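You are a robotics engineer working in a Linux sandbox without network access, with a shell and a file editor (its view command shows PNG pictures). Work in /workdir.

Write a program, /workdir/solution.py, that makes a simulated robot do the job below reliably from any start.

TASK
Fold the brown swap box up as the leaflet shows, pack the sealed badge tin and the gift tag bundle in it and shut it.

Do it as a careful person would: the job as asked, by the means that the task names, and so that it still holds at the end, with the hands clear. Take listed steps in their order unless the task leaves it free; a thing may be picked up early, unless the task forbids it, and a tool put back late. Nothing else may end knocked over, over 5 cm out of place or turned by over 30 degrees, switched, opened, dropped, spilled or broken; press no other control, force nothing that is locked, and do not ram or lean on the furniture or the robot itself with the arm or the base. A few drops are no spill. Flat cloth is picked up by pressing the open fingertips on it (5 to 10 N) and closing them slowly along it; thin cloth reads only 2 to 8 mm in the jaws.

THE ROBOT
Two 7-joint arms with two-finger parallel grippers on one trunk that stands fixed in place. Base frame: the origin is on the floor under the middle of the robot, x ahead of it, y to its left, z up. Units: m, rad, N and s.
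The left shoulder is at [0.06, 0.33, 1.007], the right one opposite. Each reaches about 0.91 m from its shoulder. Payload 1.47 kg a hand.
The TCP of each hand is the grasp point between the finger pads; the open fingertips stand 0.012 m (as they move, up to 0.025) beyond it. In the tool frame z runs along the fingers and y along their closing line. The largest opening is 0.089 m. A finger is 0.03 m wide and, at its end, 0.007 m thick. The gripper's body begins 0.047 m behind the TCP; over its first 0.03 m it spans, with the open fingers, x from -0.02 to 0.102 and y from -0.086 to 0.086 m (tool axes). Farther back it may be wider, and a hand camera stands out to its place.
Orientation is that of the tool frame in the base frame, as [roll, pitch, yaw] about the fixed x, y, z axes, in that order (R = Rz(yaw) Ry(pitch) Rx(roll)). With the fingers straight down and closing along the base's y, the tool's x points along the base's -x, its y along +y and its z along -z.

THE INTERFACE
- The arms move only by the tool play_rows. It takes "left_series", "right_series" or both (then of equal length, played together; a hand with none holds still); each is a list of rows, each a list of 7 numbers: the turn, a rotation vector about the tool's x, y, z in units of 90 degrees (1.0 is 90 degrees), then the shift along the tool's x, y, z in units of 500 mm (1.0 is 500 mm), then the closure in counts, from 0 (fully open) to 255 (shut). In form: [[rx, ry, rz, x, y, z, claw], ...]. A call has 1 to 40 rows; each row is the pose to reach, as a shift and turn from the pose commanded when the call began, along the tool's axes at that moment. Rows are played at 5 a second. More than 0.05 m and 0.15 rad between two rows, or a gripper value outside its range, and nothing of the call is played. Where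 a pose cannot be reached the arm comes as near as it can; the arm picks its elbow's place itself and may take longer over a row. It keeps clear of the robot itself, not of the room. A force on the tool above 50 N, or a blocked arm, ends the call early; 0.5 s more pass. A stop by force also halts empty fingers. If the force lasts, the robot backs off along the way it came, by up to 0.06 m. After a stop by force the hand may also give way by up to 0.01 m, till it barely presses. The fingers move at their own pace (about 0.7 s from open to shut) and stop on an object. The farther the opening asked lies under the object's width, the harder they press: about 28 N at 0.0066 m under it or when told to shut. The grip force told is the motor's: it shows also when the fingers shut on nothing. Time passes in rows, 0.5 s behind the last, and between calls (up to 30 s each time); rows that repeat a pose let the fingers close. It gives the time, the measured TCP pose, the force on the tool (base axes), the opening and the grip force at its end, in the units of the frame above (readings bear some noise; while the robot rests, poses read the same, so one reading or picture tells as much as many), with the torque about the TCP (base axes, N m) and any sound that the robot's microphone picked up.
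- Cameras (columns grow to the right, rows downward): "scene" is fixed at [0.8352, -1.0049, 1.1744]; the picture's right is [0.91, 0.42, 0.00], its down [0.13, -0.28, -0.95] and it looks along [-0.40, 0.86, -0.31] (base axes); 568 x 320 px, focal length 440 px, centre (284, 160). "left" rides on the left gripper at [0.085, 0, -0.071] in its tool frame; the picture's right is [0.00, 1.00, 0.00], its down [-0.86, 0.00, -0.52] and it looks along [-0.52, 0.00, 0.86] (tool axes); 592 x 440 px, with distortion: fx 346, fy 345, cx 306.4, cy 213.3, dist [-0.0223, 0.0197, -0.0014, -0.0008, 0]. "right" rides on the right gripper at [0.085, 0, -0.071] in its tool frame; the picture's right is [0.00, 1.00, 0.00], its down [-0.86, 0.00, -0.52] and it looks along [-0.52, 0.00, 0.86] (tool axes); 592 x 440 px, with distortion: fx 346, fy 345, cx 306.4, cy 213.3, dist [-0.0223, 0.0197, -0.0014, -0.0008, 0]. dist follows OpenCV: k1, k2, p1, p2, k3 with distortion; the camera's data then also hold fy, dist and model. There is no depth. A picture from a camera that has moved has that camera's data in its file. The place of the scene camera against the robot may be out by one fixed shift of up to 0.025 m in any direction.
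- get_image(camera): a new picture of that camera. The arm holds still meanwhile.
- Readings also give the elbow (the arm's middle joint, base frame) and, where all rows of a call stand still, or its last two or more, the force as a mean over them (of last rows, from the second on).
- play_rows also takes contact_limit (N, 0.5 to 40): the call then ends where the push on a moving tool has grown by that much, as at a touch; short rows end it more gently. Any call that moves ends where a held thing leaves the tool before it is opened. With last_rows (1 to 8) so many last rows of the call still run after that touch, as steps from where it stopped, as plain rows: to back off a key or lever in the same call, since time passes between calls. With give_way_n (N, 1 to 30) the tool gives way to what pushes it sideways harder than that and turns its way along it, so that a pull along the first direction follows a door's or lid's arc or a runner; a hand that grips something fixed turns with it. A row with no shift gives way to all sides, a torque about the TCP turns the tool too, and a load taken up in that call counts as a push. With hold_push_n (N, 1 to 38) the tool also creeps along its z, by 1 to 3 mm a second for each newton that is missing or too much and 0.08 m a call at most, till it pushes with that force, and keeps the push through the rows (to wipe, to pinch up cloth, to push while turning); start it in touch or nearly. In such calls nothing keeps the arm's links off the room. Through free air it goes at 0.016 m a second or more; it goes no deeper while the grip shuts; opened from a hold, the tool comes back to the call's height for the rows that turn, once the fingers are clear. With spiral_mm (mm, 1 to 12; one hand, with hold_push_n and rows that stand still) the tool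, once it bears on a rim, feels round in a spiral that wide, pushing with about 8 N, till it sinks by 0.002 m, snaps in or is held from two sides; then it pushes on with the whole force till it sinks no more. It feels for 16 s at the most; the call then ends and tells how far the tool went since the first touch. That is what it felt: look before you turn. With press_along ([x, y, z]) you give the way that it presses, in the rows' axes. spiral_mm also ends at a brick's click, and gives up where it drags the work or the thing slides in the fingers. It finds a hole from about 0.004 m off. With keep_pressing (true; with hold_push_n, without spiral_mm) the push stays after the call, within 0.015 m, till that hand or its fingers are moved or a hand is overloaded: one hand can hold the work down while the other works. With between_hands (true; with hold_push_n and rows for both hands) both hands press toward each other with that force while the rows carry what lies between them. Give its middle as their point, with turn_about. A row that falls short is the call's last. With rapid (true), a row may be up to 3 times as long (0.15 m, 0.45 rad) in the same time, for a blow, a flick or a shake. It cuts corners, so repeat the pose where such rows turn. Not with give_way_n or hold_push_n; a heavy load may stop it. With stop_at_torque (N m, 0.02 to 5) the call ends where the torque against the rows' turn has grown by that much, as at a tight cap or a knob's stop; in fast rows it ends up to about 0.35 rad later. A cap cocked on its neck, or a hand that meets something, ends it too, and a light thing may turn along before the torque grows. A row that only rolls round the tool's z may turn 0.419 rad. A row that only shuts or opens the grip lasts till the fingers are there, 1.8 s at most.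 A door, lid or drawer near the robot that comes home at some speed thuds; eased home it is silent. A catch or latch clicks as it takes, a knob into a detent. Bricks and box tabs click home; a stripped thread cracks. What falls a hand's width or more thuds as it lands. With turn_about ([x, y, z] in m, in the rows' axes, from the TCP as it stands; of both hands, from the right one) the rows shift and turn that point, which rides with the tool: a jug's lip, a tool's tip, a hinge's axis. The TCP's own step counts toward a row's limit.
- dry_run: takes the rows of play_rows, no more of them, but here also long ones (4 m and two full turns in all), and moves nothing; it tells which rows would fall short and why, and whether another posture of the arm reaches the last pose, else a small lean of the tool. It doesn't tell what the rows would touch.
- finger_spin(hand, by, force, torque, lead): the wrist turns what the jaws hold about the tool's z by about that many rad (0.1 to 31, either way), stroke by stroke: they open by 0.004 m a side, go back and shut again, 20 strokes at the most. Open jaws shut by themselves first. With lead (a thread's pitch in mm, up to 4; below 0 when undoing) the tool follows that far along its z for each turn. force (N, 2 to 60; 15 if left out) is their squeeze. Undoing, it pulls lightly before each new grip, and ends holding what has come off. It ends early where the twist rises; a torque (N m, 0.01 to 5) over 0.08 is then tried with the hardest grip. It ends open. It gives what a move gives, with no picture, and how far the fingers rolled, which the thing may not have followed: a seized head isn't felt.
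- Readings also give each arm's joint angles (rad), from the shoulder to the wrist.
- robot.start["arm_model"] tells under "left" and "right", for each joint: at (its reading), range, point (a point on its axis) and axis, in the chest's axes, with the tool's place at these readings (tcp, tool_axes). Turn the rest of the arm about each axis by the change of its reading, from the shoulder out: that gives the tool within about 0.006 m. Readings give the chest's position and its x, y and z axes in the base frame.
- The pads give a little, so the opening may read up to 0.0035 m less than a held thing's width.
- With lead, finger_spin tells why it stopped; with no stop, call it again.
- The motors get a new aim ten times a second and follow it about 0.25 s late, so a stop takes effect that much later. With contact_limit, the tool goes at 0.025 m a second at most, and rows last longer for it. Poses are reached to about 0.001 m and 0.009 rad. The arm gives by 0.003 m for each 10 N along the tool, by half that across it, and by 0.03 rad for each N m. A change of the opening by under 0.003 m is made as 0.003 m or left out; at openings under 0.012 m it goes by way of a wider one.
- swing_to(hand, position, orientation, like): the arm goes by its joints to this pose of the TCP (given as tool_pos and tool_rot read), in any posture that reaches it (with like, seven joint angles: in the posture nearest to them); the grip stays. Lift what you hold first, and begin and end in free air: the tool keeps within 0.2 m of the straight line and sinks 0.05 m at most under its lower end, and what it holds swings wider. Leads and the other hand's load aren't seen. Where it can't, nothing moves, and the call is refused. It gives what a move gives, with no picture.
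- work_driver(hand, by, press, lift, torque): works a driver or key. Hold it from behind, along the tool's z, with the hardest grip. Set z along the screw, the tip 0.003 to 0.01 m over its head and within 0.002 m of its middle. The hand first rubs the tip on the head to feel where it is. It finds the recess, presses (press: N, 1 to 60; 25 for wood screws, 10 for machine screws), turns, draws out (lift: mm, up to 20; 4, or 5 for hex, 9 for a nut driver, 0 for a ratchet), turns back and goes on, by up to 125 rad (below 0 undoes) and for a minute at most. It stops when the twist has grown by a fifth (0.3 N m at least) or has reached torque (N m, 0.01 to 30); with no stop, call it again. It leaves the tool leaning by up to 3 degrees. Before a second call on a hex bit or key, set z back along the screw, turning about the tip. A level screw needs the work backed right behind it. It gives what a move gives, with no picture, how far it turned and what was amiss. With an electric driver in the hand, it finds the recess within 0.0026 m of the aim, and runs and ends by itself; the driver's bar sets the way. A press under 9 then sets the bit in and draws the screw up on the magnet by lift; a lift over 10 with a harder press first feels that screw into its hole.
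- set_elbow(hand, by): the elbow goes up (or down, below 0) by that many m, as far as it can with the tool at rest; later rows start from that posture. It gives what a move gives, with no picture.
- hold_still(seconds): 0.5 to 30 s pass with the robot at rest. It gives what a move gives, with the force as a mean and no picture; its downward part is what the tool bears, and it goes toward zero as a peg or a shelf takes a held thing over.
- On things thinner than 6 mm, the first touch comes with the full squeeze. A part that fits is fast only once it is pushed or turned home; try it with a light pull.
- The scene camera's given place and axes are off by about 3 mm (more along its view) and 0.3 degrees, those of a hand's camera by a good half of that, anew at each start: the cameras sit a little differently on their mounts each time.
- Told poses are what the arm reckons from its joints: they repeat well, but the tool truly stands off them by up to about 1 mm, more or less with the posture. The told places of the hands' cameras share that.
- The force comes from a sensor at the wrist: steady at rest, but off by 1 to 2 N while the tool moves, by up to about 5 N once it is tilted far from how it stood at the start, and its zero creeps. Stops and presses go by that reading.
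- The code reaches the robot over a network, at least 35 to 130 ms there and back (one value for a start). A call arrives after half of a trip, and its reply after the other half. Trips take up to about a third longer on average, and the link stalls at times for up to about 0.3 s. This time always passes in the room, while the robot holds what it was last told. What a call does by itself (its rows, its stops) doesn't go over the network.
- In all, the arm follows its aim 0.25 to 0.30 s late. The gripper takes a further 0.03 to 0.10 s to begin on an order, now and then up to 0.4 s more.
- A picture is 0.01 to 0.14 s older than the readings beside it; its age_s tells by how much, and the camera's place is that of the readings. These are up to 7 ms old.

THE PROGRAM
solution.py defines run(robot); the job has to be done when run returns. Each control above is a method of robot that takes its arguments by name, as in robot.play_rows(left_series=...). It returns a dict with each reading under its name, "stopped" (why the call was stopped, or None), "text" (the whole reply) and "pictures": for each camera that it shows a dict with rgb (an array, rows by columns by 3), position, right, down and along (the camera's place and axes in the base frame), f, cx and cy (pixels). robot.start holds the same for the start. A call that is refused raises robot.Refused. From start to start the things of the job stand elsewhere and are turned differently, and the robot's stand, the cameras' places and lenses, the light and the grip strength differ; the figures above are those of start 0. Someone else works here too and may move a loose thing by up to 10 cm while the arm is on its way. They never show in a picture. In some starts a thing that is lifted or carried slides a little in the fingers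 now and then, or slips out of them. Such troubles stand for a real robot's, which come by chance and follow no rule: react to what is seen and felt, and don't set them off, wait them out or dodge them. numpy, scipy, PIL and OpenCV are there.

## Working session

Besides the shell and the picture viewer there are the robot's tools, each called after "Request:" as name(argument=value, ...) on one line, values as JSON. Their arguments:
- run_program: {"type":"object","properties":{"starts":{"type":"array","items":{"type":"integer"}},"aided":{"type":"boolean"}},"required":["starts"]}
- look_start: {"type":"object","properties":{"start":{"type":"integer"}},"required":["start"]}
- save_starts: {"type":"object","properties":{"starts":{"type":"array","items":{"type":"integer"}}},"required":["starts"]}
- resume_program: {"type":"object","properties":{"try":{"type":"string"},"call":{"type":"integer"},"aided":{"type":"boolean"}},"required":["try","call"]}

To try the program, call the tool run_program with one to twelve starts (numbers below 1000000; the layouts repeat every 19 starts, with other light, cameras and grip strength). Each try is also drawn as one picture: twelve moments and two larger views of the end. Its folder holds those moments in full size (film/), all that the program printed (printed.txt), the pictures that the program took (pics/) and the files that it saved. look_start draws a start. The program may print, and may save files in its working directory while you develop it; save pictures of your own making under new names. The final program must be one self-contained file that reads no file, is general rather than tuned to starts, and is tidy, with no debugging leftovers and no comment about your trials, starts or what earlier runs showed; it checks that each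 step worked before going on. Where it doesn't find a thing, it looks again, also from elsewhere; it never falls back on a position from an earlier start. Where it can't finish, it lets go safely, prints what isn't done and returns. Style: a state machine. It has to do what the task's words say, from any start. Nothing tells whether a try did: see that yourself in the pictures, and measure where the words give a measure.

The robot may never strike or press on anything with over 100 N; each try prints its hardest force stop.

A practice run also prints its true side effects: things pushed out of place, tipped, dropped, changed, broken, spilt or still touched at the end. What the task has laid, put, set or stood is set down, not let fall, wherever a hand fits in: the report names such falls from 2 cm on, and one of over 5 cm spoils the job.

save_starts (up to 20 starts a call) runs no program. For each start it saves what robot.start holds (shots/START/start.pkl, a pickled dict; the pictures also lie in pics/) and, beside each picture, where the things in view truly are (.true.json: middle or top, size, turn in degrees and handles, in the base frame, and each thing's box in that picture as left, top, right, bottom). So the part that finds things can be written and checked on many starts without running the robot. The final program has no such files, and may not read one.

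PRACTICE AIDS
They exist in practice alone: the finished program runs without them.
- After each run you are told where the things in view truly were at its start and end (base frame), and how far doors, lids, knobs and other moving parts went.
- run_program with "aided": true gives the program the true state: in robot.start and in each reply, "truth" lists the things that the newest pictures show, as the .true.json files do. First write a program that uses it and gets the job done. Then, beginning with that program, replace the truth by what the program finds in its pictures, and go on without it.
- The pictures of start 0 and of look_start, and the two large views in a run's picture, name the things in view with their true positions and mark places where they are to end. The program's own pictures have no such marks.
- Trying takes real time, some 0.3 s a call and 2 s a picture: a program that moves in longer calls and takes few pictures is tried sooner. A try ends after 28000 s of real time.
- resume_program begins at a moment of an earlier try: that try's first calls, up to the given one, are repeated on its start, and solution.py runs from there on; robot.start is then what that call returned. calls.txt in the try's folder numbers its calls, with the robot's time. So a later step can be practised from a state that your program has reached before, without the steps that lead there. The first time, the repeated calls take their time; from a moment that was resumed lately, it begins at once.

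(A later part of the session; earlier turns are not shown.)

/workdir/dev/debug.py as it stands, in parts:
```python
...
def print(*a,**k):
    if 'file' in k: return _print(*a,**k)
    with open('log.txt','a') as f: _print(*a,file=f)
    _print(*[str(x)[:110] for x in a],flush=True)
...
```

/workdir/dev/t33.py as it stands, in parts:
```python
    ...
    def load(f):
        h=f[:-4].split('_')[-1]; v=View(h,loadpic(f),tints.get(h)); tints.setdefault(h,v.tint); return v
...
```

```bash
cd /workdir; tail -5 runs/090_start35/trace.txt | cut -c1-400; sed -n 1,200p dev/debug.py; cat dev/src/p4_arm.py
```

```text
787 swin  L[136,-54,242] w0 F[1,0,-1]  
788 play  L[144,-57,250] w89 F[1,0,-1]  
790 swin  L[463,-665,305] w89 F[1,0,0]  
791 swin  R[160,20,247] w89 F[0,0,0]  
793 swin  R[191,422,305] w89 F[0,0,0]  


# ================= DEBUG (never part of the final program)
import json, pickle, time, os, traceback
RESUME = None; STEPS = None; ONCE = False
#CONFIG
NAME={'left side':'side-','right side':'side+','left front ear':'front ear-','right front ear':'front ear+','left back ear':'back ear-','right back ear':'back ear+','front wall':'front','wall top':'rim','inner wall':'inner','back wall':'back','lid':'lid','left lid wing':'wing-','right lid wing':'wing+','lid flap':'flap'}
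SH={'side-':'S-','side+':'S+','front ear-':'FE-','front ear+':'FE+','back ear-':'BE-','back ear+':'BE+','front':'FW','rim':'WT','inner':'IW','back':'BW','lid':'LID','wing-':'W-','wing+':'W+','flap':'FL'}
class D: calls=0; pics=0; T={}; shown={}; traced={}; job=None; clock=0; match=0; fits=[]
def truebox():
    T=D.T
    if 'brown swap box' not in T: return None
    b=T['brown swap box']; c=np.array(b['centre']); a=np.radians(b['yaw'])
    loc={'left side':(-76.5,0),'right side':(76.5,0),'front wall':(0,-76.5),'back wall':(0,76.5)}
    A=[(0,0)];B=[c[:2]]
    for n,l in loc.items():
        if 'brown swap box '+n in D.now: A.append(l);B.append(T['brown swap box '+n]['pivot'][:2])
    A=np.array(A)/1000;B=np.array(B); ma=A.mean(0);mb=B.mean(0)
    if len(A)>=4:
        a0=A-ma;b0=B-mb; a2=np.arctan2((a0[:,0]*b0[:,1]-a0[:,1]*b0[:,0]).sum(),(a0*b0).sum()); a+=0.5*((a2-a+np.pi)%(2*np.pi)-np.pi)
    o=mb-turn(Z,np.degrees(a))[:2,:2]@ma
    return Box(o[0],o[1],np.degrees(a),**{v:T['brown swap box '+k]['now'] for k,v in NAME.items() if 'brown swap box '+k in T})
def changed():
    tb=truebox()
    if tb is None: return ''
    o=[]
    for n in SH:
        if abs(tb[n]-D.shown.get(n,0))>2.5: o.append(f'{SH[n]}={tb[n]:.0f}'); D.shown[n]=tb[n]
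    if D.job.box is not None:
        e=tb.to_box(D.job.box.origin); y=wrap(D.job.box['yaw']-tb['yaw'])
        if norm(e[:2])>2 or abs(y)>1.5: o.append(f'off({e[0]:.0f},{e[1]:.0f},{y:.0f})')
    return ' '.join(o)
def log(*a):
    with open('log.txt','a') as f: print(f'[{D.calls}]',*a,file=f)
    if os.environ.get('MOCK'): _print(f'[{D.calls}]',*a,flush=True)
_print=print
def print(*a,**k):
    if 'file' in k: return _print(*a,**k)
    with open('log.txt','a') as f: _print(*a,file=f)
    _print(*[str(x)[:110] for x in a],flush=True)
def trace(control,k,r):
    tb=truebox() or D.job.box
    if tb is None or control=='get_image': return
    hands=[h for h in HANDS if h+'_series' in k or k.get('hand')==h]; o=[]
    for h in HANDS:
        if h in hands or h in D.job.busy:
            R=Rotation.from_euler('xyz',r[h+'_tool_rot']).as_matrix(); w=r[h+'_width']*1000; p=np.array(r[h+'_tool_pos'])+R[:,2]*tip_length(min(w,OPEN))
            o.append(f"{h[0].upper() if h in hands else h[0]}{np.round(tb.to_box(p)).astype(int).tolist()} w{w:.0f} F{np.round(np.array(r[h+'_wrist_force'])@tb.axes).astype(int).tolist()}".replace(', ',','))
    opt=' '.join(f'{a[:7]}={b}' for a,b in k.items() if a in('hold_push_n','contact_limit','keep_pressing'))
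    now={n:round(tb[n]) for n in SH}; ch=' '.join(f'{SH[n]}={v}' for n,v in now.items() if abs(v-D.traced.get(n,0))>1); D.traced.update({n:v for n,v in now.items() if abs(v-D.traced.get(n,0))>1})
    pos=(round(tb['x']*1000),round(tb['y']*1000),round(tb['yaw']))
    if np.abs(np.array(pos)-D.traced.get('pos',0)).max()>1: D.traced['pos']=pos; ch+=f' @{pos}'
    with open('trace.txt','a') as f: _print(D.calls,control[:4],opt,*o,ch,(r.get('stopped') or '')[:40],file=f)
def patch(cls,name):
    def deco(f):
        old=getattr(cls,name); setattr(cls,name,lambda self,*a,**k: f(old,self,*a,**k))
    return deco
@patch(Rig,'call')
def _(old,self,control,**k):
    r=old(self,control,**k); D.calls+=1; D.clock=r.get('clock',D.clock)
    if r.get('truth'): D.now={t['name']:t for t in r['truth']}; D.T.update(D.now)
    trace(control,k,r)
    for l in r['text'].splitlines():
        if 'heard' in l or 'out of reach' in l: log('   *',l[:160])
    if r.get('stopped') and 'as much as' not in r['stopped']: log('   !!',r['stopped'][:140])
    return r
@patch(Rig,'view')
def _(old,self,hand):
    v=old(self,hand); D.pics+=1; v.index=D.pics; v.call=D.calls; v.arm=arm_balls(other(hand),[self.pose(other(hand))])[0].tolist(); return v
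@patch(Eyes,'fit')
def _(old,self,*a,**k):
    r=old(self,*a,**k); D.match=r[1]; D.fits.append(r); return r
@patch(Eyes,'agreement')
def _(old,self,*a,**k):
    r=old(self,*a,**k)
    if r<0.93: log(f'   agreement {r:.2f}')
    return r
@patch(Bench,'measure')
def _(old,self,views,creases,guesses=()):
    prior=self.box; D.fits=[]
    try: old(self,views,creases,guesses)
    finally:
        tb=truebox(); b=self.box; D.match=max([f[1] for f in D.fits if f[0] is b] or [-max([f[1] for f in D.fits] or [0])])
        with open('measures.jsonl','a') as f: f.write(json.dumps({'call':D.calls,'views':[(v.index,v.hand,v.call) for v in views],'prior':prior.state,'guesses':list(guesses),'arms':[v.arm for v in views],'creases':{k:[float(x) for x in v] for k,v in creases.items()},'fixed':list(self.fixed),'truth':tb and tb.state,'got':b.state,'error':{h:e.tolist() for h,e in self.eyes.error.items()}},default=float)+'\n')
        if tb:
            e=tb.to_box(b.origin)
            log(f"  see {'+'.join(v.hand[0]+str(v.index) for v in views)} m={D.match:.2f} err({e[0]:.1f},{e[1]:.1f},{wrap(b['yaw']-tb['yaw']):.1f})",*[f'{SH[n]} {b[n]:.0f}/{tb[n]:.0f}' for n in SH if n in creases or abs(b[n]-tb[n])>7])
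        else: log(f"  see {'+'.join(v.hand[0]+str(v.index) for v in views)} m={D.match:.2f} ({b['x']:.3f},{b['y']:.3f},{b['yaw']:.0f})",*[f'{SH[n]} {b[n]:.0f}' for n in creases])
def force(self,h): return np.round(self.rig.force(h)@self.box.axes).astype(int).tolist()
@patch(Bench,'follow')
def _(old,self,way,name,*a,**k):
    r=old(self,way,name,*a,**k); c=changed(); f=force(self,way.hand)
    if c or norm(np.array(f))>8: log('   ',way.hand[0],name,f,c)
    return r
@patch(Bench,'lift_edge')
def _(old,self,way,*a):
    r=old(self,way,*a); log('    edge',changed()); return r
@patch(Bench,'pinch')
def _(old,self,hand,*a):
    try: old(self,hand,*a)
    finally: log(f'    pinch {self.rig.pose(hand).width:.1f}',changed())
def flat(p): return [p] if isinstance(p,Way) else [w for q in p for w in flat(q)]
def explain(pl,plan,frame,obs=()):
    c,ch=pl.choose(plan,frame,obs); o=[]
    for i,w in enumerate(flat(ch)):
        t=pl.strains(w,frame.origin[None],frame.axes[None],obs); t={k:round(float(v[0])) for k,v in t.items() if v[0]>1.5}
        if t: o.append(f"{i}{w.hand[0]}:{list(w.legs)[min(1,len(w.legs)-1)]}"+str(t).replace("'",''))
    return c,' '.join(o)
@patch(Bench,'choose')
def _(old,self,plan,frame,obstacles=(),limit=60):
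    r=old(self,plan,frame,obstacles,np.inf); c,why=explain(self.planner,r,frame,obstacles)
    if c>5: log(f'    cost {c:.0f}',why)
    if c>limit: raise Trouble('there is no room for this move')
    return r
def things_err(self):
    o=[]
    for k,n in (('tags','gift tag bundle'),('tin','sealed badge tin')):
        if k in self.things and n in D.T:
            t=self.things[k]; e=(t.origin-D.T[n]['centre'])*1000
            if norm(e[:2])>4 or D.T[n]['tilt']>5: o.append(f"{k} err({e[0]:.0f},{e[1]:.0f}) tilt {D.T[n]['tilt']}")
        elif k not in self.things: o.append(k+' unknown')
    return o
for _n in ('drag','slide'):
    @patch(Job,_n)
    def _(old,self,goal,n=_n):
        b=self.box; log(f"  {n} ({b['x']:.3f},{b['y']:.3f},{b['yaw']:.0f}) -> ({goal['x']:.3f},{goal['y']:.3f},{goal['yaw']:.0f})"); old(self,goal)
@patch(Job,'transfer')
def _(old,self,choose):
    def ch():
        t=time.process_time(); cost,way,thing,goal=r=choose()
        log(f'  transfer {thing.kind} {way.hand} tilt {way.tilt} cost {cost:.1f} {np.round(thing.origin[:2],3)} {thing.yaw:.0f} -> {np.round(goal.origin[:2],3)} {goal.yaw:.0f} ({time.process_time()-t:.0f}s)'); return r
    old(self,ch); log('    done',*things_err(self))
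@patch(Job,'sight')
def _(old,self,view,thing,z):
    s=old(self,view,thing,z); log('    sight',s and (np.round((s.origin-thing.origin)[:2]*1000).tolist(),round(s.yaw-thing.yaw),round(s.misfit))); return s
@patch(Rig,'press')
def _(old,self,hand,force,*a,**k):
    p=self.aim[hand].p; old(self,hand,force,*a,**k)
    if k.get('keep_pressing'):
        c=changed(); dz=(self.aim[hand].p-p)[2]*1000
        if abs(dz)>4 or '=' in c: log(f'    press {force} dz {dz:.1f} Fz {self.force(hand)[2]:.0f}',c)
KEEP=('hands','heading','slot_side','troubles','moves','before','finished','carrying','packed','busy','parked','fixed')
def dump(self,state):
    if self.box is None or not self.hands: return
    if not os.path.exists('room.pkl'): pickle.dump({k:(v.astype(np.float16) if v.ndim==3 else v) for k,v in self.planner.room.__dict__.items()},open('room.pkl','wb'))
    d={k:getattr(self,k) for k in KEEP if hasattr(self,k)}
    d.update(state=state,todo=len(self.todo),box=self.box.state,things={k:tuple(t) for k,t in self.things.items()},error=self.eyes.error,doubt=self.eyes.doubt,tints=self.rig.tints,aim={h:tuple(p) for h,p in self.rig.aim.items()},T=D.T,shown=D.shown,pics=D.pics,clicks=self.rig.clicks)
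    pickle.dump(d,open(f'job_{D.calls}.pkl','wb'))
for _n in ('survey','arrange','work','inspect','recover','finish'):
    @patch(Job,_n)
    def _(old,self,n=_n):
        if n in ('arrange','inspect'): dump(self,n)
        if n=='work': log(f'== {self.todo[0].name}  t={D.clock:.0f}',*things_err(self))
        if n in ('recover','finish'): log('==',n,changed())
        if n=='arrange' and (ONCE and self.troubles or STEPS and len(self.todo)<=D.first-STEPS) or n=='recover' and ONCE: log('stop',changed()); return State.END
        t=time.process_time(); r=old(self)
        if n=='survey':
            b=self.box; tb=truebox(); log(f"survey m={D.match:.2f} ({b['x']:.3f},{b['y']:.3f},{b['yaw']:.0f})",tb and np.round(tb.to_box(b.origin)[:2],1),*things_err(self))
        if n=='finish' and truebox(): tb=truebox(); log('final',*[f'{SH[n]}={tb[n]:.0f}' for n in SH],f't={D.clock:.0f}')
        return r
#EXPERIMENT
def run(robot):
    job=D.job=Job(robot); D.now={t['name']:t for t in robot.start.get('truth') or []}; D.T.update(D.now)
    D.first=len(job.todo)
    if not RESUME: return job.run()
    folder,call=RESUME; d=pickle.load(open(f'/workdir/runs/{folder}/job_{call}.pkl','rb')); D.calls=call
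    room=Room.__new__(Room); room.__dict__.update({k:(v.astype(float) if v.ndim==3 else v) for k,v in pickle.load(open(f'/workdir/runs/{folder}/room.pkl','rb')).items()})
    job.planner=Planner(room); job.todo=job.todo[-d['todo']:]; job.box=Box(**d['box']); job.things={k:Thing(*t) for k,t in d['things'].items()}
    job.eyes.error=d['error']; job.eyes.doubt=d.get('doubt',job.eyes.doubt/4); job.rig.tints=d.get('tints',{}); job.rig.aim={h:Pose(*p) for h,p in d['aim'].items()}; job.rig.clicks=d['clicks']; D.T={**d['T'],**D.T}; D.shown=d['shown']; D.pics=d['pics']
    for k in KEEP:
        if k in d: setattr(job,k,d[k])
    D.first=len(job.todo); job.troubles=0
    json.dump({'pics':D.pics},open('first.json','w'))
    if 'experiment' in globals(): return experiment(job)
    job.survey=lambda: State[d['state'].upper()]
    job.run()


# ---------------------------------------------------------------- the arms

Pose = namedtuple("Pose", "p R width")
SHOULDER = {"left": np.array([0.06, 0.33, 1.007]), "right": np.array([0.06, -0.33, 1.007])}
UPPER_ARM, FOREARM, WRIST_OFFSET, HAND_LENGTH = 0.2977, 0.3512, 0.076, 0.247
OPEN = 88.7


def other(hand):
    return HANDS[hand == "left"]


def tip_length(width):
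    """How far the fingertips stand beyond the TCP, in m."""
    return np.sqrt(0.055 ** 2 - (0.035465 - (OPEN - width) / 2000) ** 2) - 0.030039


def lean(toward, angle):
    """The direction of the fingers when the wrist leans that way from upright."""
    return -Z * cosd(angle) - toward * sind(angle)


def hand_at(tip, fingers, closing, camera, width=0.0, pad=0):
    """The pose with the fingertips' middle at tip, or one pad's tip (-1 or 1 along closing)."""
    z = unit(fingers)
    y = unit(across(closing, z))
    R = np.column_stack([np.cross(y, z), y, z])
    p = (np.asarray(tip) - y * pad * width / 2) / 1000 - z * tip_length(width)
    return Pose(p, R if R[:, 0] @ camera >= 0 else R * [-1, -1, 1], width)


def camera_at(eye, target, down):
    """The pose from which the hand's camera shows target clear of the fingers."""
    sight = unit(target - eye)
    down = unit(across(down, sight))
    R = np.column_stack([np.cross(down, sight), down, sight]) @ turn(X, -9)
    R = R @ np.array([[0, 1, 0], [-0.8552, 0, -0.5182], [-0.5182, 0, 0.8552]])
    return Pose(eye / 1000 - R @ [0.085, 0, -0.071], R, OPEN)


def shifted(pose, by):
    return pose._replace(p=pose.p + np.asarray(by) / 1000)


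def backed(pose, by):
    return shifted(pose, -by * pose.R[:, 2])


def in_base(frame, pose):
    return Pose(frame.origin + frame.axes @ pose.p, frame.axes @ pose.R, pose.width)


def halfway(hand, a, b):
    """An easy pose between two others, high up on an arc about the shoulder."""
    spokes = across(np.array([a.p, b.p]) - SHOULDER[hand], Z)
    ahead = unit(unit(spokes).sum(0))
    tip = across(SHOULDER[hand], Z) + ahead * np.clip(norm(spokes).mean(), 0.35, 0.5) + Z * max(a.p[2], b.p[2], 1.02)
    return hand_at(tip * 1000, -Z, np.cross(Z, ahead), ahead, a.width)


def posture(hand, p, R):
    """Elbow-up joint angles (degrees) for many poses, with the wrist's and the elbow's places."""
    z = R[..., 2]
    root = p - HAND_LENGTH * z - SHOULDER[hand]
    forearm = unit(root - 0.25 * Z)
    for _ in range(4):
        out = unit(across(forearm, z))
        wrist = root - WRIST_OFFSET * out
        ahead = unit(wrist * [1, 1, 0])
        span = norm(wrist)
        pitch = np.degrees(np.arctan2(norm(wrist[..., :2]), wrist[..., 2]))
        upper, lower = (np.degrees(np.arccos(np.clip((a * a + span ** 2 - b * b) / (2 * a * span), -1, 1)))
                        for a, b in ((UPPER_ARM, FOREARM), (FOREARM, UPPER_ARM)))
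        slope = (pitch + lower + 12.75)[..., None]
        forearm = ahead * sind(slope) + Z * cosd(slope)

    def angle(a, b, about):
        return np.degrees(np.arctan2(dot(np.cross(a, b), about), dot(a, b)))

    bend = unit(np.cross(forearm, z))
    joints = np.stack([angle(ahead, X, Z), pitch - upper - 10.16, 0 * span, upper + lower + 22.91,
                       angle(bend, np.cross(Z, ahead), forearm), angle(forearm, z, bend),
                       angle(R[..., 0], out, z)], -1)
    joints[..., ::2] *= np.sign(SHOULDER[hand][1])
    rise = (pitch - upper)[..., None]
    elbow = UPPER_ARM * (ahead * sind(rise) + Z * cosd(rise))
    return joints, wrist + SHOULDER[hand], elbow + SHOULDER[hand]


BALL_RADII = np.array([14, 14, 16, 16, 18, 18, 28, 28, 24, 20, 40, 40, 44, 48, 60, 50, 52, 55, 65, 60, 65]) / 1000
FINGER_BALLS = 6


def balls(hand, p, R, width):
    """Centres of the balls that stand for fingers, camera, gripper and arm, with the arm's joint angles."""
    joints, wrist, elbow = posture(hand, p, R)
    local = []
    for w in width:
        tip = tip_length(w) * 1000
        pairs = [(w / 2 + 6, tip - 10), (w / 2 + 8, tip - 35), (36 + 0.37 * w, tip - 66), (26, -70)]
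        local.append([(0, s * y, z) for y, z in pairs for s in (-1, 1)]
                     + [(92, 0, -83), (55, 0, -110), (0, -18, -115), (0, 18, -115), (0, 0, -165), (0, 0, -225)])
    gripper = p[..., None, :] + np.array(local) / 1000 @ np.swapaxes(R, -1, -2)
    arm = [*np.linspace(wrist, elbow, 5), (elbow + SHOULDER[hand]) / 2, 0 * elbow + SHOULDER[hand]]
    return np.concatenate([gripper, np.stack(arm, -2)], -2), joints, wrist


def arm_balls(hand, poses):
    """The balls of one arm at each of these poses, as x, y, z and radius."""
    centres = balls(hand, *(np.array(values) for values in zip(*poses)))[0]
    return np.concatenate([centres, np.broadcast_to(BALL_RADII[:, None], (*centres.shape[:2], 1))], -1)


def arms_gap(a, b):
    """The least distance between two arms, given the centres of their balls."""
    squares = dot(a, a)[..., None] + dot(b, b)[..., None, :] - 2 * a @ np.swapaxes(b, -1, -2)
    return (np.sqrt(np.abs(squares)) - BALL_RADII - BALL_RADII[:, None]).min((-1, -2))


class Rig:
    """Moves the hands through poses of the base frame and keeps their last readings."""

    def __init__(self, robot):
        self.robot = robot
        self.reply = robot.start
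        self.clicks = 0
        self.tints = {}
        self.aim = {hand: self.pose(hand) for hand in HANDS}

    def pose(self, hand):
        R = Rotation.from_euler("xyz", self.reply[hand + "_tool_rot"]).as_matrix()
        return Pose(np.array(self.reply[hand + "_tool_pos"]), R, self.reply[hand + "_width"] * 1000)

    def force(self, hand):
        return np.array(self.reply[hand + "_wrist_force"])

    def sync(self, hand):
        self.aim[hand] = self.pose(hand)._replace(width=self.aim[hand].width)

    def call(self, control, **arguments):
        try:
            reply = getattr(self.robot, control)(**arguments)
        except self.robot.Refused as refusal:
            raise OutOfReach(f"{control} was refused: {refusal}") from None
        self.clicks += sum(line.count("click") for line in reply["text"].splitlines() if "heard" in line)
        return reply

    def view(self, hand):
        view = View(hand, self.call("get_image", camera=hand)["pictures"][hand], self.tints.get(hand))
        self.tints.setdefault(hand, view.tint)
        view.hide(arm_balls(other(hand), [self.pose(other(hand))])[0])
        return view

    def swing(self, hand, pose):
        self.reply = self.call("swing_to", hand=hand, position=pose.p.tolist(),
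                               orientation=Rotation.from_matrix(pose.R).as_euler("xyz").tolist(),
                               like=np.radians(posture(hand, pose.p, pose.R)[0]).tolist())
        self.sync(hand)
        if self.reply["stopped"]:
            raise Trouble(self.reply["stopped"])

    def rows(self, paths, step, spin):
        """Paths of equal length cut into rows of at most step mm and spin degrees."""
        rows, last = [], {hand: self.aim[hand] for hand in paths}
        for poses in zip(*paths.values()):
            goal = dict(zip(paths, poses))
            twist = {h: rotvec(last[h].R.T @ goal[h].R) for h in paths}
            size = max(max(norm(goal[h].p - last[h].p) * 1000 / step, np.degrees(norm(twist[h])) / spin) for h in paths)
            count = max(1, int(np.ceil(size - 1e-6)))
            for t in np.arange(1, count + 1) / count:
                rows.append({h: Pose(a.p + (goal[h].p - a.p) * t, a.R @ Rotation.from_rotvec(twist[h] * t).as_matrix(),
                                     a.width + (goal[h].width - a.width) * t) for h, a in last.items()})
            last = goal
        return rows

    def series(self, hand, rows):
        p, R, _ = self.aim[hand]
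        return [[*(rotvec(R.T @ row[hand].R) / (np.pi / 2)).tolist(), *((row[hand].p - p) @ R / 0.5).tolist(),
                 float(np.clip(255 * (1 - row[hand].width / OPEN), 0, 255))] for row in rows]

    def play(self, paths, step=30, spin=7.5, carrying=False, along=None, **options):
        """Play paths, by hand. Returns True if a touch that was asked for ended them."""
        rows, slips = self.rows(paths, step, spin), 0
        while rows:
            if along is not None:
                options["press_along"] = (along @ self.aim[next(iter(paths))].R).tolist()
            self.reply = self.call("play_rows", **{h + "_series": self.series(h, rows[:40]) for h in paths}, **options)
            stopped = self.reply["stopped"] or ""
            short = [line for line in self.reply["text"].splitlines() if "out of reach" in line]
            row = re.search(r"in row (\d+)", stopped)
            done = min(int(row[1]) if row else 40, 40, len(rows))
            self.aim.update(rows[done - 1])
            if stopped or short:
                for hand in paths:
                    self.sync(hand)
            if "as much as was asked" in stopped and not short:
                return True
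            if "left the tool" in stopped and not carrying and slips < 4:
                slips += 1
                rows = self.rows({h: [r[h] for r in rows[done - 1:]] for h in paths}, step * 1.01, spin * 1.01)
            elif stopped:
                raise Trouble(stopped)
            elif short and max(map(float, re.findall(r"short by ([\d.]+) m", short[0])), default=1) > 0.003:
                raise OutOfReach(short[0])
            else:
                rows = rows[done:]
        return False

    def go(self, hand, *poses, **options):
        return self.play({hand: poses}, **options)

    def grip(self, hand, width, **options):
        self.go(hand, self.aim[hand]._replace(width=width), **options)
        return self.pose(hand).width

    def push(self, hand, force, along, poses, **options):
        """Follow poses while pushing with a steady force."""
        self.go(hand, *poses, hold_push_n=force, along=along, **options)
        self.sync(hand)

    def press(self, hand, force, rows=8, along=-Z, **options):
        self.push(hand, force, along, [self.aim[hand]] * rows, **options)

    def unload(self, hand, by):
        """Back off from a push; only in free air does the hand stand where it was told."""
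        self.sync(hand)
        self.go(hand, shifted(self.aim[hand], by))
        self.sync(hand)
```

```bash
cd /workdir; cat dev/src/p7_bench.py
```

```text
# ---------------------------------------------------------------- seeing and moving at the table

POSE_SLACK = {"x": 0.012, "y": 0.012, "yaw": 4}


class Bench:
    """What is known of the table, and the moves that all steps share."""

    def __init__(self, robot):
        self.rig, self.eyes, self.planner = Rig(robot), Eyes(), Planner(None)
        self.box = None
        self.things = {}
        self.fixed = {"rim"}
        self.busy, self.parked = set(), set()
        self.last_alarm = None

    def obstacles(self, hand):
        """The other arm, at its work or parked, as balls."""
        pose = self.rig.pose(other(hand)) if other(hand) in self.busy else park_ways(other(hand))[0].legs["park"][0]
        return arm_balls(other(hand), [pose])[0] + [0, 0, 0, ARMS_APART]

    def choose(self, plan, frame, obstacles=(), limit=60):
        cost, chosen = self.planner.choose(plan, frame, obstacles)
        if cost > limit:
            raise Trouble("there is no room for this move")
        return chosen

    def raised(self, hand, pose, slant=0.25):
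        """The pose drawn up clear of the box, and a little toward its shoulder to spare its reach."""
        top = self.box.cloud(CORNERS)[:, 2].max() + 0.06 if self.box else 0
        rise = max(0, top - pose.p[2], TABLE_Z + 0.14 - pose.p[2])
        return pose._replace(p=pose.p + rise * (Z + slant * unit(across(SHOULDER[hand] - pose.p, Z))))

    def rise(self, hand):
        """Draw the hand up clear of the box, by any way that the arm can go."""
        for slant in (0.25, 0, -0.4):
            aim = self.rig.aim[hand]
            clear = self.raised(hand, aim, slant)
            if clear.p[2] > aim.p[2] + 0.005:
                with contextlib.suppress(OutOfReach):
                    self.rig.go(hand, shifted(aim, min(60, (clear.p[2] - aim.p[2]) * 1000) * Z), clear)
        if self.rig.aim[hand].p[2] < TABLE_Z + 0.11:
            raise OutOfReach(f"the {hand} hand cannot be raised")

    def fly(self, hand, pose):
        """Go through free air to above a pose."""
        self.park(other(hand))
        self.swing(hand, self.raised(hand, pose))
        self.parked.discard(hand)

    def swing(self, hand, pose):
        self.rise(hand)
        try:
            self.rig.swing(hand, pose)
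        except OutOfReach:
            self.rig.swing(hand, halfway(hand, self.rig.aim[hand], pose))
            self.rig.swing(hand, pose)
        if abs(self.rig.aim[hand].width - pose.width) > 3:
            self.rig.grip(hand, pose.width)

    def park(self, hand):
        if hand not in self.parked | self.busy:
            self.swing(hand, self.choose(park_ways(hand), BASE, self.obstacles(hand), np.inf).legs["park"][0])
            self.parked.add(hand)

    def picture(self, hand, target, aside=0, **options):
        """Look at a point from the side of the hand's shoulder."""
        toward = SHOULDER[hand] - target
        azimuth = np.degrees(np.arctan2(toward[1], toward[0])) + aside
        ways = view_ways(hand, target * 1000, azimuth, self.box.axes[:, 0], **options)
        for _ in range(4):
            way = self.choose(ways, BASE, self.obstacles(hand), np.inf)
            with contextlib.suppress(OutOfReach):
                self.fly(hand, way.legs["view"][0])
                return self.rig.view(hand)
            ways = [w for w in ways if norm(w.p[0] - way.p[0]) > 0.05]
        raise Trouble(f"the {hand} hand finds no place to look from")

    def middle(self):
        cloud = self.box.cloud(CORNERS)
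        return (cloud.min(0) + cloud.max(0)) / 2 * [0.6, 0.6, 1] + self.box.origin * [0.4, 0.4, 0]

    def measure(self, views, creases, guesses=()):
        """Find the box anew, and the angles of the creases named, each among the angles given for it.

        guesses are other sets of angles that the box may have instead of the expected ones.
        """
        near, far = (0.024, 6), (0.13, 40)
        for searches in ([near], [far, near]):
            fits = []
            for box in (self.box, *map(self.box.but, guesses)):
                for reach, twist in searches:
                    box = self.eyes.search(views, box, reach, box["yaw"] + np.arange(-twist, twist + 1, 2))
                    for name, angles in creases.items():
                        box = self.eyes.scan(views, box, name, angles)
                bent = [n for n in HINGES if (n in creases or box[n] > 8) and n not in self.fixed]
                fits.append(self.eyes.fit(views, box, {**POSE_SLACK, **dict.fromkeys(bent, 6)}))
            covers = np.array([self.eyes.cover(views, fit.box) for fit in fits])
            ranks = np.array([fit.match for fit in fits]) + covers / max(covers.max(), 1)
            ranks[0] += 0.05
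            best = fits[ranks.argmax()]
            if best.match > 0.68:
                self.box = best.box
                if len(views) > 1:
                    self.eyes.learn(best)
                return
        raise Trouble("the box does not look as it should")

    def glance(self, hand, creases=None, play=20):
        """Look again while the other hand holds the box, which may have shifted under it by play mm."""
        before = self.box
        self.measure([self.picture(hand, self.middle())], creases or {})
        if norm(before.to_box(self.box.origin)) > play or abs(wrap(self.box["yaw"] - before["yaw"])) > play / 2:
            raise Trouble("the box has shifted under the hand that holds it")

    def expect(self, angles):
        self.box = self.box.but(angles)

    def leg(self, way, name):
        return [in_base(self.box, pose) for pose in way.legs[name]]

    def follow(self, way, name, step=30, **options):
        return self.rig.go(way.hand, *self.leg(way, name), step=step, **options)

    def is_in_place(self, view):
        """Whether a picture shows the box where it should be. An alarm that has proved false is not raised twice."""
        refuted = self.last_alarm is not None and norm(self.last_alarm - self.box.origin) < 0.004
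        moved = not refuted and self.eyes.agreement(view, self.box) < 0.6
        if moved:
            self.last_alarm = self.box.origin
        return not moved

    def approach(self, way, name, step=30):
        """Come down to a leg from free air, after seeing that the box is still there."""
        first, *rest = self.leg(way, name)
        self.fly(way.hand, first)
        if not self.busy and not self.is_in_place(self.rig.view(way.hand)):
            raise Trouble("the box is not where it was")
        self.rig.go(way.hand, first)
        self.rig.go(way.hand, *rest, step=step)

    def hold(self, way, force):
        """Press the box down and keep it so."""
        self.approach(way, "over")
        self.follow(way, "down", 2, contact_limit=3)
        self.busy.add(way.hand)
        self.rig.press(way.hand, force, 10, keep_pressing=True)

    def let_up(self, hand):
        self.rig.unload(hand, 40 * Z)
        self.busy.discard(hand)

    def pinch(self, hand, least, most):
        width = self.rig.grip(hand, 0)
        if not least <= width <= most:
            raise Trouble(f"the fingers shut to {width:.1f} mm, so they missed the card")

    def grip_wall(self, way):
        self.approach(way, "enter")
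        self.busy.add(way.hand)
        self.follow(way, "grip")
        self.pinch(way.hand, way.thick - 2.2, way.thick + 4)

    def release_wall(self, hand):
        self.rig.grip(hand, 35)
        self.let_up(hand)

    def lift_edge(self, way, top, force=18):
        """Push on a flat panel's edge toward its crease, and raise it by friction; a raised edge gives way at once."""
        rig, hand, outward = self.rig, way.hand, self.box.axes @ way.outward

        def radial(a):
            return outward * cosd(a) + Z * sind(a)

        self.approach(way, "beside")
        zero = rig.force(hand)
        self.follow(way, "touch", 2, contact_limit=5)
        rig.press(hand, 4, 3)
        rig.go(hand, shifted(rig.aim[hand], -6 * outward))
        rig.press(hand, force, 4, unit(-outward - 0.1 * Z))
        # The arm gives under the push and may bear on the table, whose friction would take the push off the edge.
        for _ in range(4):
            relief = 0.4 * max(0, (rig.force(hand) - zero)[2] - 2) * Z
            rig.push(hand, force, -outward, [shifted(rig.aim[hand], relief)] * 8)
            if (rig.force(hand) - zero)[2] < 5:
                break
        low, angle, slid = rig.aim[hand].p[2], 0, False
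        for goal in (32, 42, top):
            load = rig.force(hand) - zero
            if load @ radial(angle) < force / 2:
                slid = angle > 0
                break
            slack = 0.4 * across(load, outward) if angle == 0 else 0.6 * across(across(load, outward), Z)
            path = [shifted(rig.aim[hand], way.length * (radial(a) - radial(angle)) + slack)
                    for a in np.linspace(angle, goal, 5)]
            rig.push(hand, force, -radial((2 * angle + goal) / 3), path, step=2)
            angle = np.degrees(np.arcsin(np.clip((rig.aim[hand].p[2] - low) * 1000 / way.length, -1, 1)))
        rig.unload(hand, outward * (way.length * (1 - cosd(angle)) + 22) + 8 * Z)
        if slid:
            raise Trouble("the finger slid off the card's edge")

    def withdraw(self, hand):
        """Let go of whatever the hand is at, and draw back along the fingers or else as the arm can."""
        rig = self.rig
        rig.sync(hand)
        self.busy.discard(hand)
        if 1.5 < rig.pose(hand).width < 65:
            rig.grip(hand, rig.pose(hand).width + 22)
        if self.raised(hand, rig.aim[hand]).p[2] > rig.aim[hand].p[2] + 0.01:
            homeward = unit(across(SHOULDER[hand] - rig.aim[hand].p, Z))
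            for by in (10 * Z - 45 * rig.aim[hand].R[:, 2], 50 * Z, 30 * Z + 50 * homeward):
                with contextlib.suppress(OutOfReach):
                    rig.unload(hand, by)
                    return


# ---------------------------------------------------------------- the folding steps

def span(low, high, step=6):
    return np.arange(low, high + 1, step)


def fold_side(bench, plan, s):
    (hold, way), name = plan, sided("side", s)
    bench.hold(hold, 36)
    bench.glance(way.hand)
    if bench.box[name] < 14:
        bench.lift_edge(way, 52)
        bench.expect({name: 23})
        bench.glance(way.hand)
    bench.approach(way, "enter", 10)
    bench.follow(way, "sweep")
    bench.expect({name: 68})
    bench.follow(way, "return")
    bench.let_up(hold.hand)


def sweep_ear(bench, way, result):
    bench.approach(way, "enter")
    bench.follow(way, "sweep")
    bench.expect(result)
    bench.follow(way, "leave")


def fold_ears(bench, plan, end):
    hold, *ways = plan
    bench.hold(hold, 12)
    bench.glance(ways[0].hand)
    for s, way in zip(SIDES, ways):
        name = sided("front ear" if end == FRONT else "back ear", s)
        if bench.box[name] < 60:
            sweep_ear(bench, way, {name: 80})
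    bench.let_up(hold.hand)


def lift_front(bench, plan):
    hold, way = plan
    bench.hold(hold, 36)
    bench.glance(way.hand)
    if bench.box["inner"] + bench.box["rim"] + bench.box["front"] < 18:
        bench.lift_edge(way, 58)
        bench.expect({"inner": 22, "rim": 2})
        bench.glance(way.hand)
    bench.approach(way, "enter", 8)
    bench.follow(way, "grip")
    bench.pinch(way.hand, 0.8, 6)
    bench.follow(way, "swing")
    bench.expect({"front": 44, "rim": 3, "inner": 30})
    bench.follow(way, "leave")
    bench.let_up(hold.hand)


LOCKED = {"front": 90, "rim": 86, "inner": 94, "side-": 88, "side+": 88, "front ear-": 90, "front ear+": 90}
SPRUNG = {"front": 52, "rim": 33, "inner": 70, "side-": 77, "side+": 77, "front ear-": 78, "front ear+": 78}


def lock_front(bench, plan):
    upright, rim, (roll, tab), _ = plan
    rig, front, back = bench.rig, roll.hand, upright.hand
    bench.approach(upright, "over")
    bench.busy.add(back)
    bench.follow(upright, "down", 4)
    rig.press(back, 10, keep_pressing=True)
    if abs(rig.aim[back].p[2] - bench.leg(upright, "down")[-1].p[2]) > 0.013:
        raise Trouble("the fingers slipped off the back ears")
    bench.expect({"side-": 92, "side+": 92, "back ear-": 90, "back ear+": 90})
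    bench.glance(front, play=10)
    if bench.box["rim"] < SPRUNG["rim"]:
        bench.approach(rim, "enter")
        bench.follow(rim, "raise", 5)
        bench.follow(rim, "bend", 2)
        bench.expect({"front": 51, "rim": 24, "inner": 33})
        bench.follow(rim, "leave")
        bench.glance(front, {"front": span(2, 80)}, play=12)
    if bench.box["front"] < 25:
        raise Trouble("the front wall did not come up")
    bench.approach(roll, "enter")
    bench.follow(roll, "roll", 5)
    bench.busy.add(front)
    bench.follow(roll, "pinch", 5)
    bench.expect({**LOCKED, "back ear-": 78, "back ear+": 78})
    rig.unload(back, 40 * Z)
    bench.follow(tab, "over")
    bench.follow(tab, "down", 3)
    clicks = rig.clicks
    rig.press(back, 28, keep_pressing=True)
    for cycle in range(6):
        if rig.clicks > clicks:
            break
        bench.follow(roll, "tight")
        if cycle > 1 and rig.pose(front).width > 12.5:
            # The tabs stick on the floor short of their slots: ease off, so that the pinch can draw them on.
            rig.press(back, 8, keep_pressing=True)
            rig.press(back, 28, keep_pressing=True)
        bench.follow(roll, "loose")
    rig.grip(front, 30)
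    bench.let_up(back)
    bench.let_up(front)


def seat_front(bench, way):
    bench.hold(way, 26)
    bench.let_up(way.hand)
    bench.expect(LOCKED)
    bench.fixed.update(LOCKED)


def raise_back(bench, plan):
    grip, way, *ears = plan
    rig, front = bench.rig, grip.hand
    bench.grip_wall(grip)
    bench.glance(way.hand)
    for s, ear in zip(SIDES, ears):
        sweep_ear(bench, ear, {sided("back ear", s): 92})
    level, pivot = rig.aim[front], bench.box.to_base([0, -78, 0])

    def tipped(angle):
        R = turn(bench.box.axes[:, 0], angle)
        return Pose(pivot + R @ (level.p - pivot), R @ level.R, 0)

    rig.go(front, *map(tipped, (4, 8, 12)))
    bench.approach(way, "enter")
    rig.play({front: [tipped(a) for a in (8, 4, 0, 0)], way.hand: bench.leg(way, "take")})
    bench.follow(way, "swing")
    bench.expect({"back": 38, "lid": 2})
    bench.follow(way, "leave")
    bench.park(way.hand)
    bench.release_wall(front)


def fold_wing(bench, plan, s):
    (hold, twist, squeeze), name = plan, sided("wing", s)
    hand = twist.hand
    bench.hold(hold, 26)
    if bench.box[name] < 40:
        bench.glance(hand)
        bench.approach(twist, "enter")
        bench.follow(twist, "grip")
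        bench.pinch(hand, 0.8, 6)
        bench.follow(twist, "twist")
        bench.expect({name: 58})
        bench.follow(twist, "leave")
    bench.glance(hand)
    bench.approach(squeeze, "enter")
    bench.follow(squeeze, "fold", 5)
    bench.follow(squeeze, "grip")
    bench.pinch(hand, 2, 12)
    bench.expect({name: 92})
    bench.follow(squeeze, "leave")
    bench.park(hand)
    bench.let_up(hold.hand)


def fold_flap(bench, plan):
    hold, way = plan
    bench.hold(hold, 26)
    bench.glance(way.hand)
    bench.approach(way, "enter")
    bench.follow(way, "grip")
    bench.pinch(way.hand, 0.8, 6)
    bench.follow(way, "twist")
    bench.expect(dict(zip(("back", "lid", "flap"), way.rest)))
    bench.follow(way, "leave")
    bench.park(way.hand)
    bench.let_up(hold.hand)


SHUT = {"back": 88, "lid": 92, "flap": 84, "back ear-": 90, "back ear+": 90}
AJAR = [{"back": back, "lid": lid, "flap": 30} for back, lid in ((38, 30), (42, 42), (52, 46), (66, 60))]


def shut_lid(bench, plan):
    seat, hold, lid, blade = plan
    rig, front = bench.rig, hold.hand
    seat_front(bench, seat)
    bench.hold(hold, 10)
    bench.glance(lid.hand)
    bench.approach(lid, "enter")
    bench.busy.add(lid.hand)
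    bench.follow(lid, "raise")
    if bench.follow(lid, "lower", 5, contact_limit=16):
        raise Trouble("the lid does not come down freely")
    rig.unload(front, bench.box.axes @ [0, -9, 18])
    rig.go(front, shifted(rig.aim[front], bench.box.axes @ [0, -50, 0]))
    bench.follow(blade, "enter")
    bench.follow(lid, "poise", 3)
    bench.follow(blade, "push", 4)
    if bench.follow(lid, "tuck", 3, contact_limit=20):
        raise Trouble("the flap does not go in")
    bench.follow(blade, "leave")
    bench.follow(lid, "shut", 3)
    bench.expect(SHUT)
    bench.follow(lid, "leave", 8)
    bench.busy.clear()
```

```bash
cd /workdir; sed -n 720,750p runs/090_start35/calls.txt | cut -c1-220; ls shots | head -30; python3 - <<'E'
import json,glob
for f in glob.glob('/workdir/shots/16/*.true.json')+glob.glob('/workdir/shots/16/pics/*.true.json'):
    d=json.load(open(f))
    d=d if isinstance(d,list) else d.get('things',d)
    for t in d:
        if 'swap box ' not in t['name']: print(f[-22:],{k:t[k] for k in t if k in('name','centre','size','top','yaw')})
E
```

```text
720 1439.2 s play_rows
721 1441.2 s play_rows
722 1442.2 s play_rows
723 1443.2 s play_rows
724 1444.8 s play_rows
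725 1446.7 s swing_to
726 1447.7 s play_rows
727 1447.7 s get_image
728 1451.0 s swing_to
729 1454.4 s swing_to
730 1454.5 s get_image
731 1458.8 s swing_to
732 1461.2 s swing_to
733 1462.0 s play_rows
734 1463.5 s play_rows
735 1463.6 s get_image
736 1464.7 s play_rows
737 1464.8 s get_image
738 1466.6 s play_rows
739 1468.3 s play_rows
740 1475.4 s play_rows
741 1475.5 s get_image
742 1476.3 s play_rows
743 1478.8 s play_rows
744 1480.7 s play_rows
745 1481.7 s play_rows
746 1482.7 s play_rows
747 1484.4 s play_rows
748 1486.4 s swing_to
749 1487.4 s play_rows
750 1487.5 s get_image
0
1
10
11
12
13
14
15
16
17
18
2
3
4
5
6
7
8
9
cs/000_scene.true.json {'name': 'brown swap box', 'centre': [0.438, -0.284, 0.737], 'size': [0.153, 0.153, 0.003], 'yaw': -169.0}
cs/000_scene.true.json {'name': 'sealed badge tin', 'centre': [0.686, -0.62, 0.743], 'size': [0.054, 0.054, 0.017], 'yaw': 162.0}
cs/000_scene.true.json {'name': 'gift tag bundle', 'centre': [0.619, -0.182, 0.743], 'size': [0.048, 0.08, 0.017], 'yaw': -92.0}
cs/000_scene.true.json {'name': 'felt pen', 'centre': [0.544, -0.716, 0.86], 'size': [0.013, 0.013, 0.195], 'yaw': -91.0}
cs/000_scene.true.json {'name': 'tape measure case', 'centre': [0.28, -0.221, 0.771], 'size': [0.072, 0.028, 0.072], 'yaw': -75.0}
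cs/000_right.true.json {'name': 'brown swap box', 'centre': [0.438, -0.284, 0.737], 'size': [0.153, 0.153, 0.003], 'yaw': -169.0}
cs/000_right.true.json {'name': 'sealed badge tin', 'centre': [0.686, -0.62, 0.743], 'size': [0.054, 0.054, 0.017], 'yaw': 162.0}
cs/000_right.true.json {'name': 'gift tag bundle', 'centre': [0.619, -0.182, 0.743], 'size': [0.048, 0.08, 0.017], 'yaw': -92.0}
cs/000_right.true.json {'name': 'felt pen', 'centre': [0.544, -0.716, 0.86], 'size': [0.013, 0.013, 0.195], 'yaw': -91.0}
cs/000_right.true.json {'name': 'tape measure case', 'centre': [0.28, -0.221, 0.771], 'size': [0.072, 0.028, 0.072], 'yaw': -75.0}
ics/000_left.true.json {'name': 'brown swap box', 'centre': [0.438, -0.284, 0.737], 'size': [0.153, 0.153, 0.003], 'yaw': -169.0}
ics/000_left.true.json {'name': 'sealed badge tin', 'centre': [0.686, -0.62, 0.743], 'size': [0.054, 0.054, 0.017], 'yaw': 162.0}
ics/000_left.true.json {'name': 'gift tag bundle', 'centre': [0.619, -0.182, 0.743], 'size': [0.048, 0.08, 0.017], 'yaw': -92.0}
ics/000_left.true.json {'name': 'felt pen', 'centre': [0.544, -0.716, 0.86], 'size': [0.013, 0.013, 0.195], 'yaw': -91.0}
ics/000_left.true.json {'name': 'tape measure case', 'centre': [0.28, -0.221, 0.771], 'size': [0.072, 0.028, 0.072], 'yaw': -75.0}
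```

```bash
cd /workdir; sed -n 1,140p dev/src/p6_moves.py
```

```text
# ---------------------------------------------------------------- the folding moves, in the box frame

SIDES = (-1, 1)
FRONT, BACK = -1, 1
HALF, WALL, RIM_Y, RIM_Z, LID_LENGTH = 76.5, 43.1, -73, 46.5, 143


def flank(hinge, outward, camera):
    """Poses in the upright plane across a crease: q is (outward, up) from the crease; pad -1 is the outer one."""
    def at(q, tilt, width=0, pad=0):
        return hand_at(hinge + outward * q[0] + Z * q[1], lean(outward, tilt), -outward, camera, width, pad)
    return at


def card_point(start, angle, along):
    """The point on a panel's outer face, in the plane across its crease."""
    return start + along * polar(angle) + THICK / 2 * polar(angle - 90)


CREASE = np.array([0, THICK / 2])


def rim_end(front, rim):
    return CREASE + WALL * polar(front) + 6.9 * polar(front + rim)


def hold_plan(hand, end, y=35, tilt=42):
    """Pin the floor down with shut fingers, leaning away toward one end."""
    return [Way(hand, {name: [hand_at((0, end * y, z), lean(end * Y, tilt), Y, s * X)]
                       for name, z in (("over", 12), ("down", -2))}) for s in SIDES]


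def floor_plan(hand):
    """Pin the floor down between the standing walls."""
    return [Way(hand, {name: [hand_at((0, y, z), lean(-Y, tilt), np.cross(Z, camera), camera) for z in heights]
                       for name, heights in (("over", (65, 14)), ("down", (-2,)))})
            for camera, y, tilt in ((-Y, -30, 12), (Y, -30, 12), (-X, -22, 3), (X, -22, 3))]


def edge_legs(at, length):
    """Set the outer pad down beside a panel's edge, to lift the edge by friction."""
    return {name: [at(q, 4.5, 60, -1)] for name, q in
            (("beside", (length + 8, 8)), ("touch", (length + 8, -5)), ("lifted", length * polar(50)))}


def side_way(hand, s, end, ramp):
    """Lift a side's edge, then get a finger under it and sweep it well past upright."""
    at, length = flank(s * HALF * X + end * 15 * Y, s * X, end * Y), 43.5

    def under(angle):
        tilt, overlap = np.interp(angle, [45, 90], [ramp, 3]), np.interp(angle, [12, 30, 60], [5, 7, 9])
        q = (card_point(CREASE, angle, length) - overlap * polar(90 - tilt) if angle + tilt < 90
             else card_point(CREASE, angle, length - overlap))
        return at((q[0], max(q[1], 3 + 6 * sind(tilt))), tilt, 60, -1)

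    return Way(hand, {**edge_legs(at, length),
                      "enter": [shifted(under(12), s * 8 * X + up * Z) for up in (20, 0)] + [under(12)],
                      "sweep": [under(a) for a in (*np.linspace(17, 138, 24), 148, 158, 158)],
                      "return": [under(a) for a in range(135, 60, -10)] + [shifted(under(65), s * 5 * X + 30 * Z)]},
               bias=(25 - ramp) / 10, outward=s * X, length=length)


def side_plan(hands, box, s):
    return [held(hold_plan(hands[-end], -end), [side_way(hands[end], s, end, ramp) for ramp in (25, 15)])
            for end in (FRONT, BACK)]


def ear_way(hand, s, end, side, first, top, fingers, bias):
    """Sweep an ear inward with shut fingers, from the angle first to the angle top."""
    up, inward = s * X * cosd(side) + Z * sind(side), Z * cosd(side) - s * X * sind(side)
    root = np.array([s * HALF, end * 73.2, THICK / 2]) + 34 * up
    radius = 32 if end == FRONT else 29
    R = hand_at(root, fingers, X, end * Y).R

    def at(angle):
        away = unit((end * Y * sind(angle) - inward * cosd(angle)) * [1, 1, 0])
        offset = THICK / 2 + 16 * abs(away @ R[:, 0]) + 12.5 * abs(away @ R[:, 1])
        touch = root + radius * (end * Y * cosd(angle) + inward * sind(angle))
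        return hand_at(touch + away * offset + fingers * 14, fingers, X, end * Y)

    return Way(hand, {"enter": [shifted(at(first), 40 * Z), at(first)],
                      "sweep": [at(a) for a in (*np.arange(first + 7, top, 7), top, top, 140, 120, 100, 80, 65)],
                      "leave": [shifted(at(65), 50 * Z)]}, bias)


def ear_plan(hand, box, s, end, first, top):
    side = box[sided("side", s)] if box[sided("side", s)] > 45 else 68
    leans = [(-Z, 0), (lean(end * Y, 12), 1), (lean(X, 10), 1), (lean(-X, 10), 1)]
    return [ear_way(hand, s, end, side, first, top, fingers, bias) for fingers, bias in leans]


def ears_plan(hands, box, end):
    top = 170 if end == FRONT else 158
    return held(hold_plan(hands[-end], -end, 25, 36), *(ear_plan(hands[end], box, s, end, -20, top) for s in SIDES))


def front_way(hand, camera):
    """Lift the inner wall's edge, take hold of it and swing the front wall up by it."""
    at = flank(-HALF * Y, -Y, camera)

    def grip(front, roll, width=0):
        start = rim_end(front, np.interp(roll, [0, 60, 150], [0, 10, 12]))
        q = card_point(start, front + roll, 19)
        return at(q, 90 - front - roll, max(width, 3), -1)._replace(width=width)

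    opened = grip(50, 30)._replace(width=50)
    return Way(hand, {**edge_legs(flank(-121 * Y, -Y, camera), 45),
                      "enter": [at(q, tilt, 30, -1) for q, tilt in
                                (((100, 26), 30), ((100, 6), 30), ((80, 6), 30), ((72, 12), 28))] + [grip(5, 58, 30)],
                      "grip": [grip(5, 58, w) for w in (20, 10, 0)],
                      "swing": [grip(a, np.interp(a, [5, 45, 92], [58, 50, 15])) for a in np.linspace(10, 92, 9)]
                      + [grip(80, 20), grip(65, 25), grip(50, 30)],
                      "leave": [opened, backed(opened, 50)]}, outward=-Y, length=45)


def front_plan(hands, box):
    return held(hold_plan(hands[BACK], BACK, 30, 35), [front_way(hands[FRONT], s * X) for s in SIDES])


def upright_way(hand, box):
    """Press both back ears down by their tips, first one and then the other, which holds the sides upright."""
    def ear(s, side, above=0):
        return np.array([s * (HALF + 34 * cosd(side) - 41 * sind(side) - 3), 0,
                         THICK / 2 + 34 * sind(side) + 41 * cosd(side) + above])

    def at(left, right, y):
        closing, width = unit(right - left), min(norm(right - left), OPEN)
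        return hand_at(right - closing * width / 2 + y * Y, across(lean(Y, 8), closing), closing, Y, width)

    left, right = (np.clip(box[sided("side", s)], 60, 76) for s in SIDES)
    return Way(hand, {"over": [at(ear(-1, left, 18), ear(1, right, 9), 84)],
                      "down": [at(ear(-1, left, 11), ear(1, right), 84), at(ear(-1, left, 6), ear(1, 83), 81),
                               at(ear(-1, left), ear(1, 83), 81), at(ear(-1, 78), ear(1, 86), 77),
                               at(ear(-1, 91), ear(1, 91), 73)]})


def rim_way(hand, camera):
    """Push the front wall upright and bend its rim over the ears."""
```

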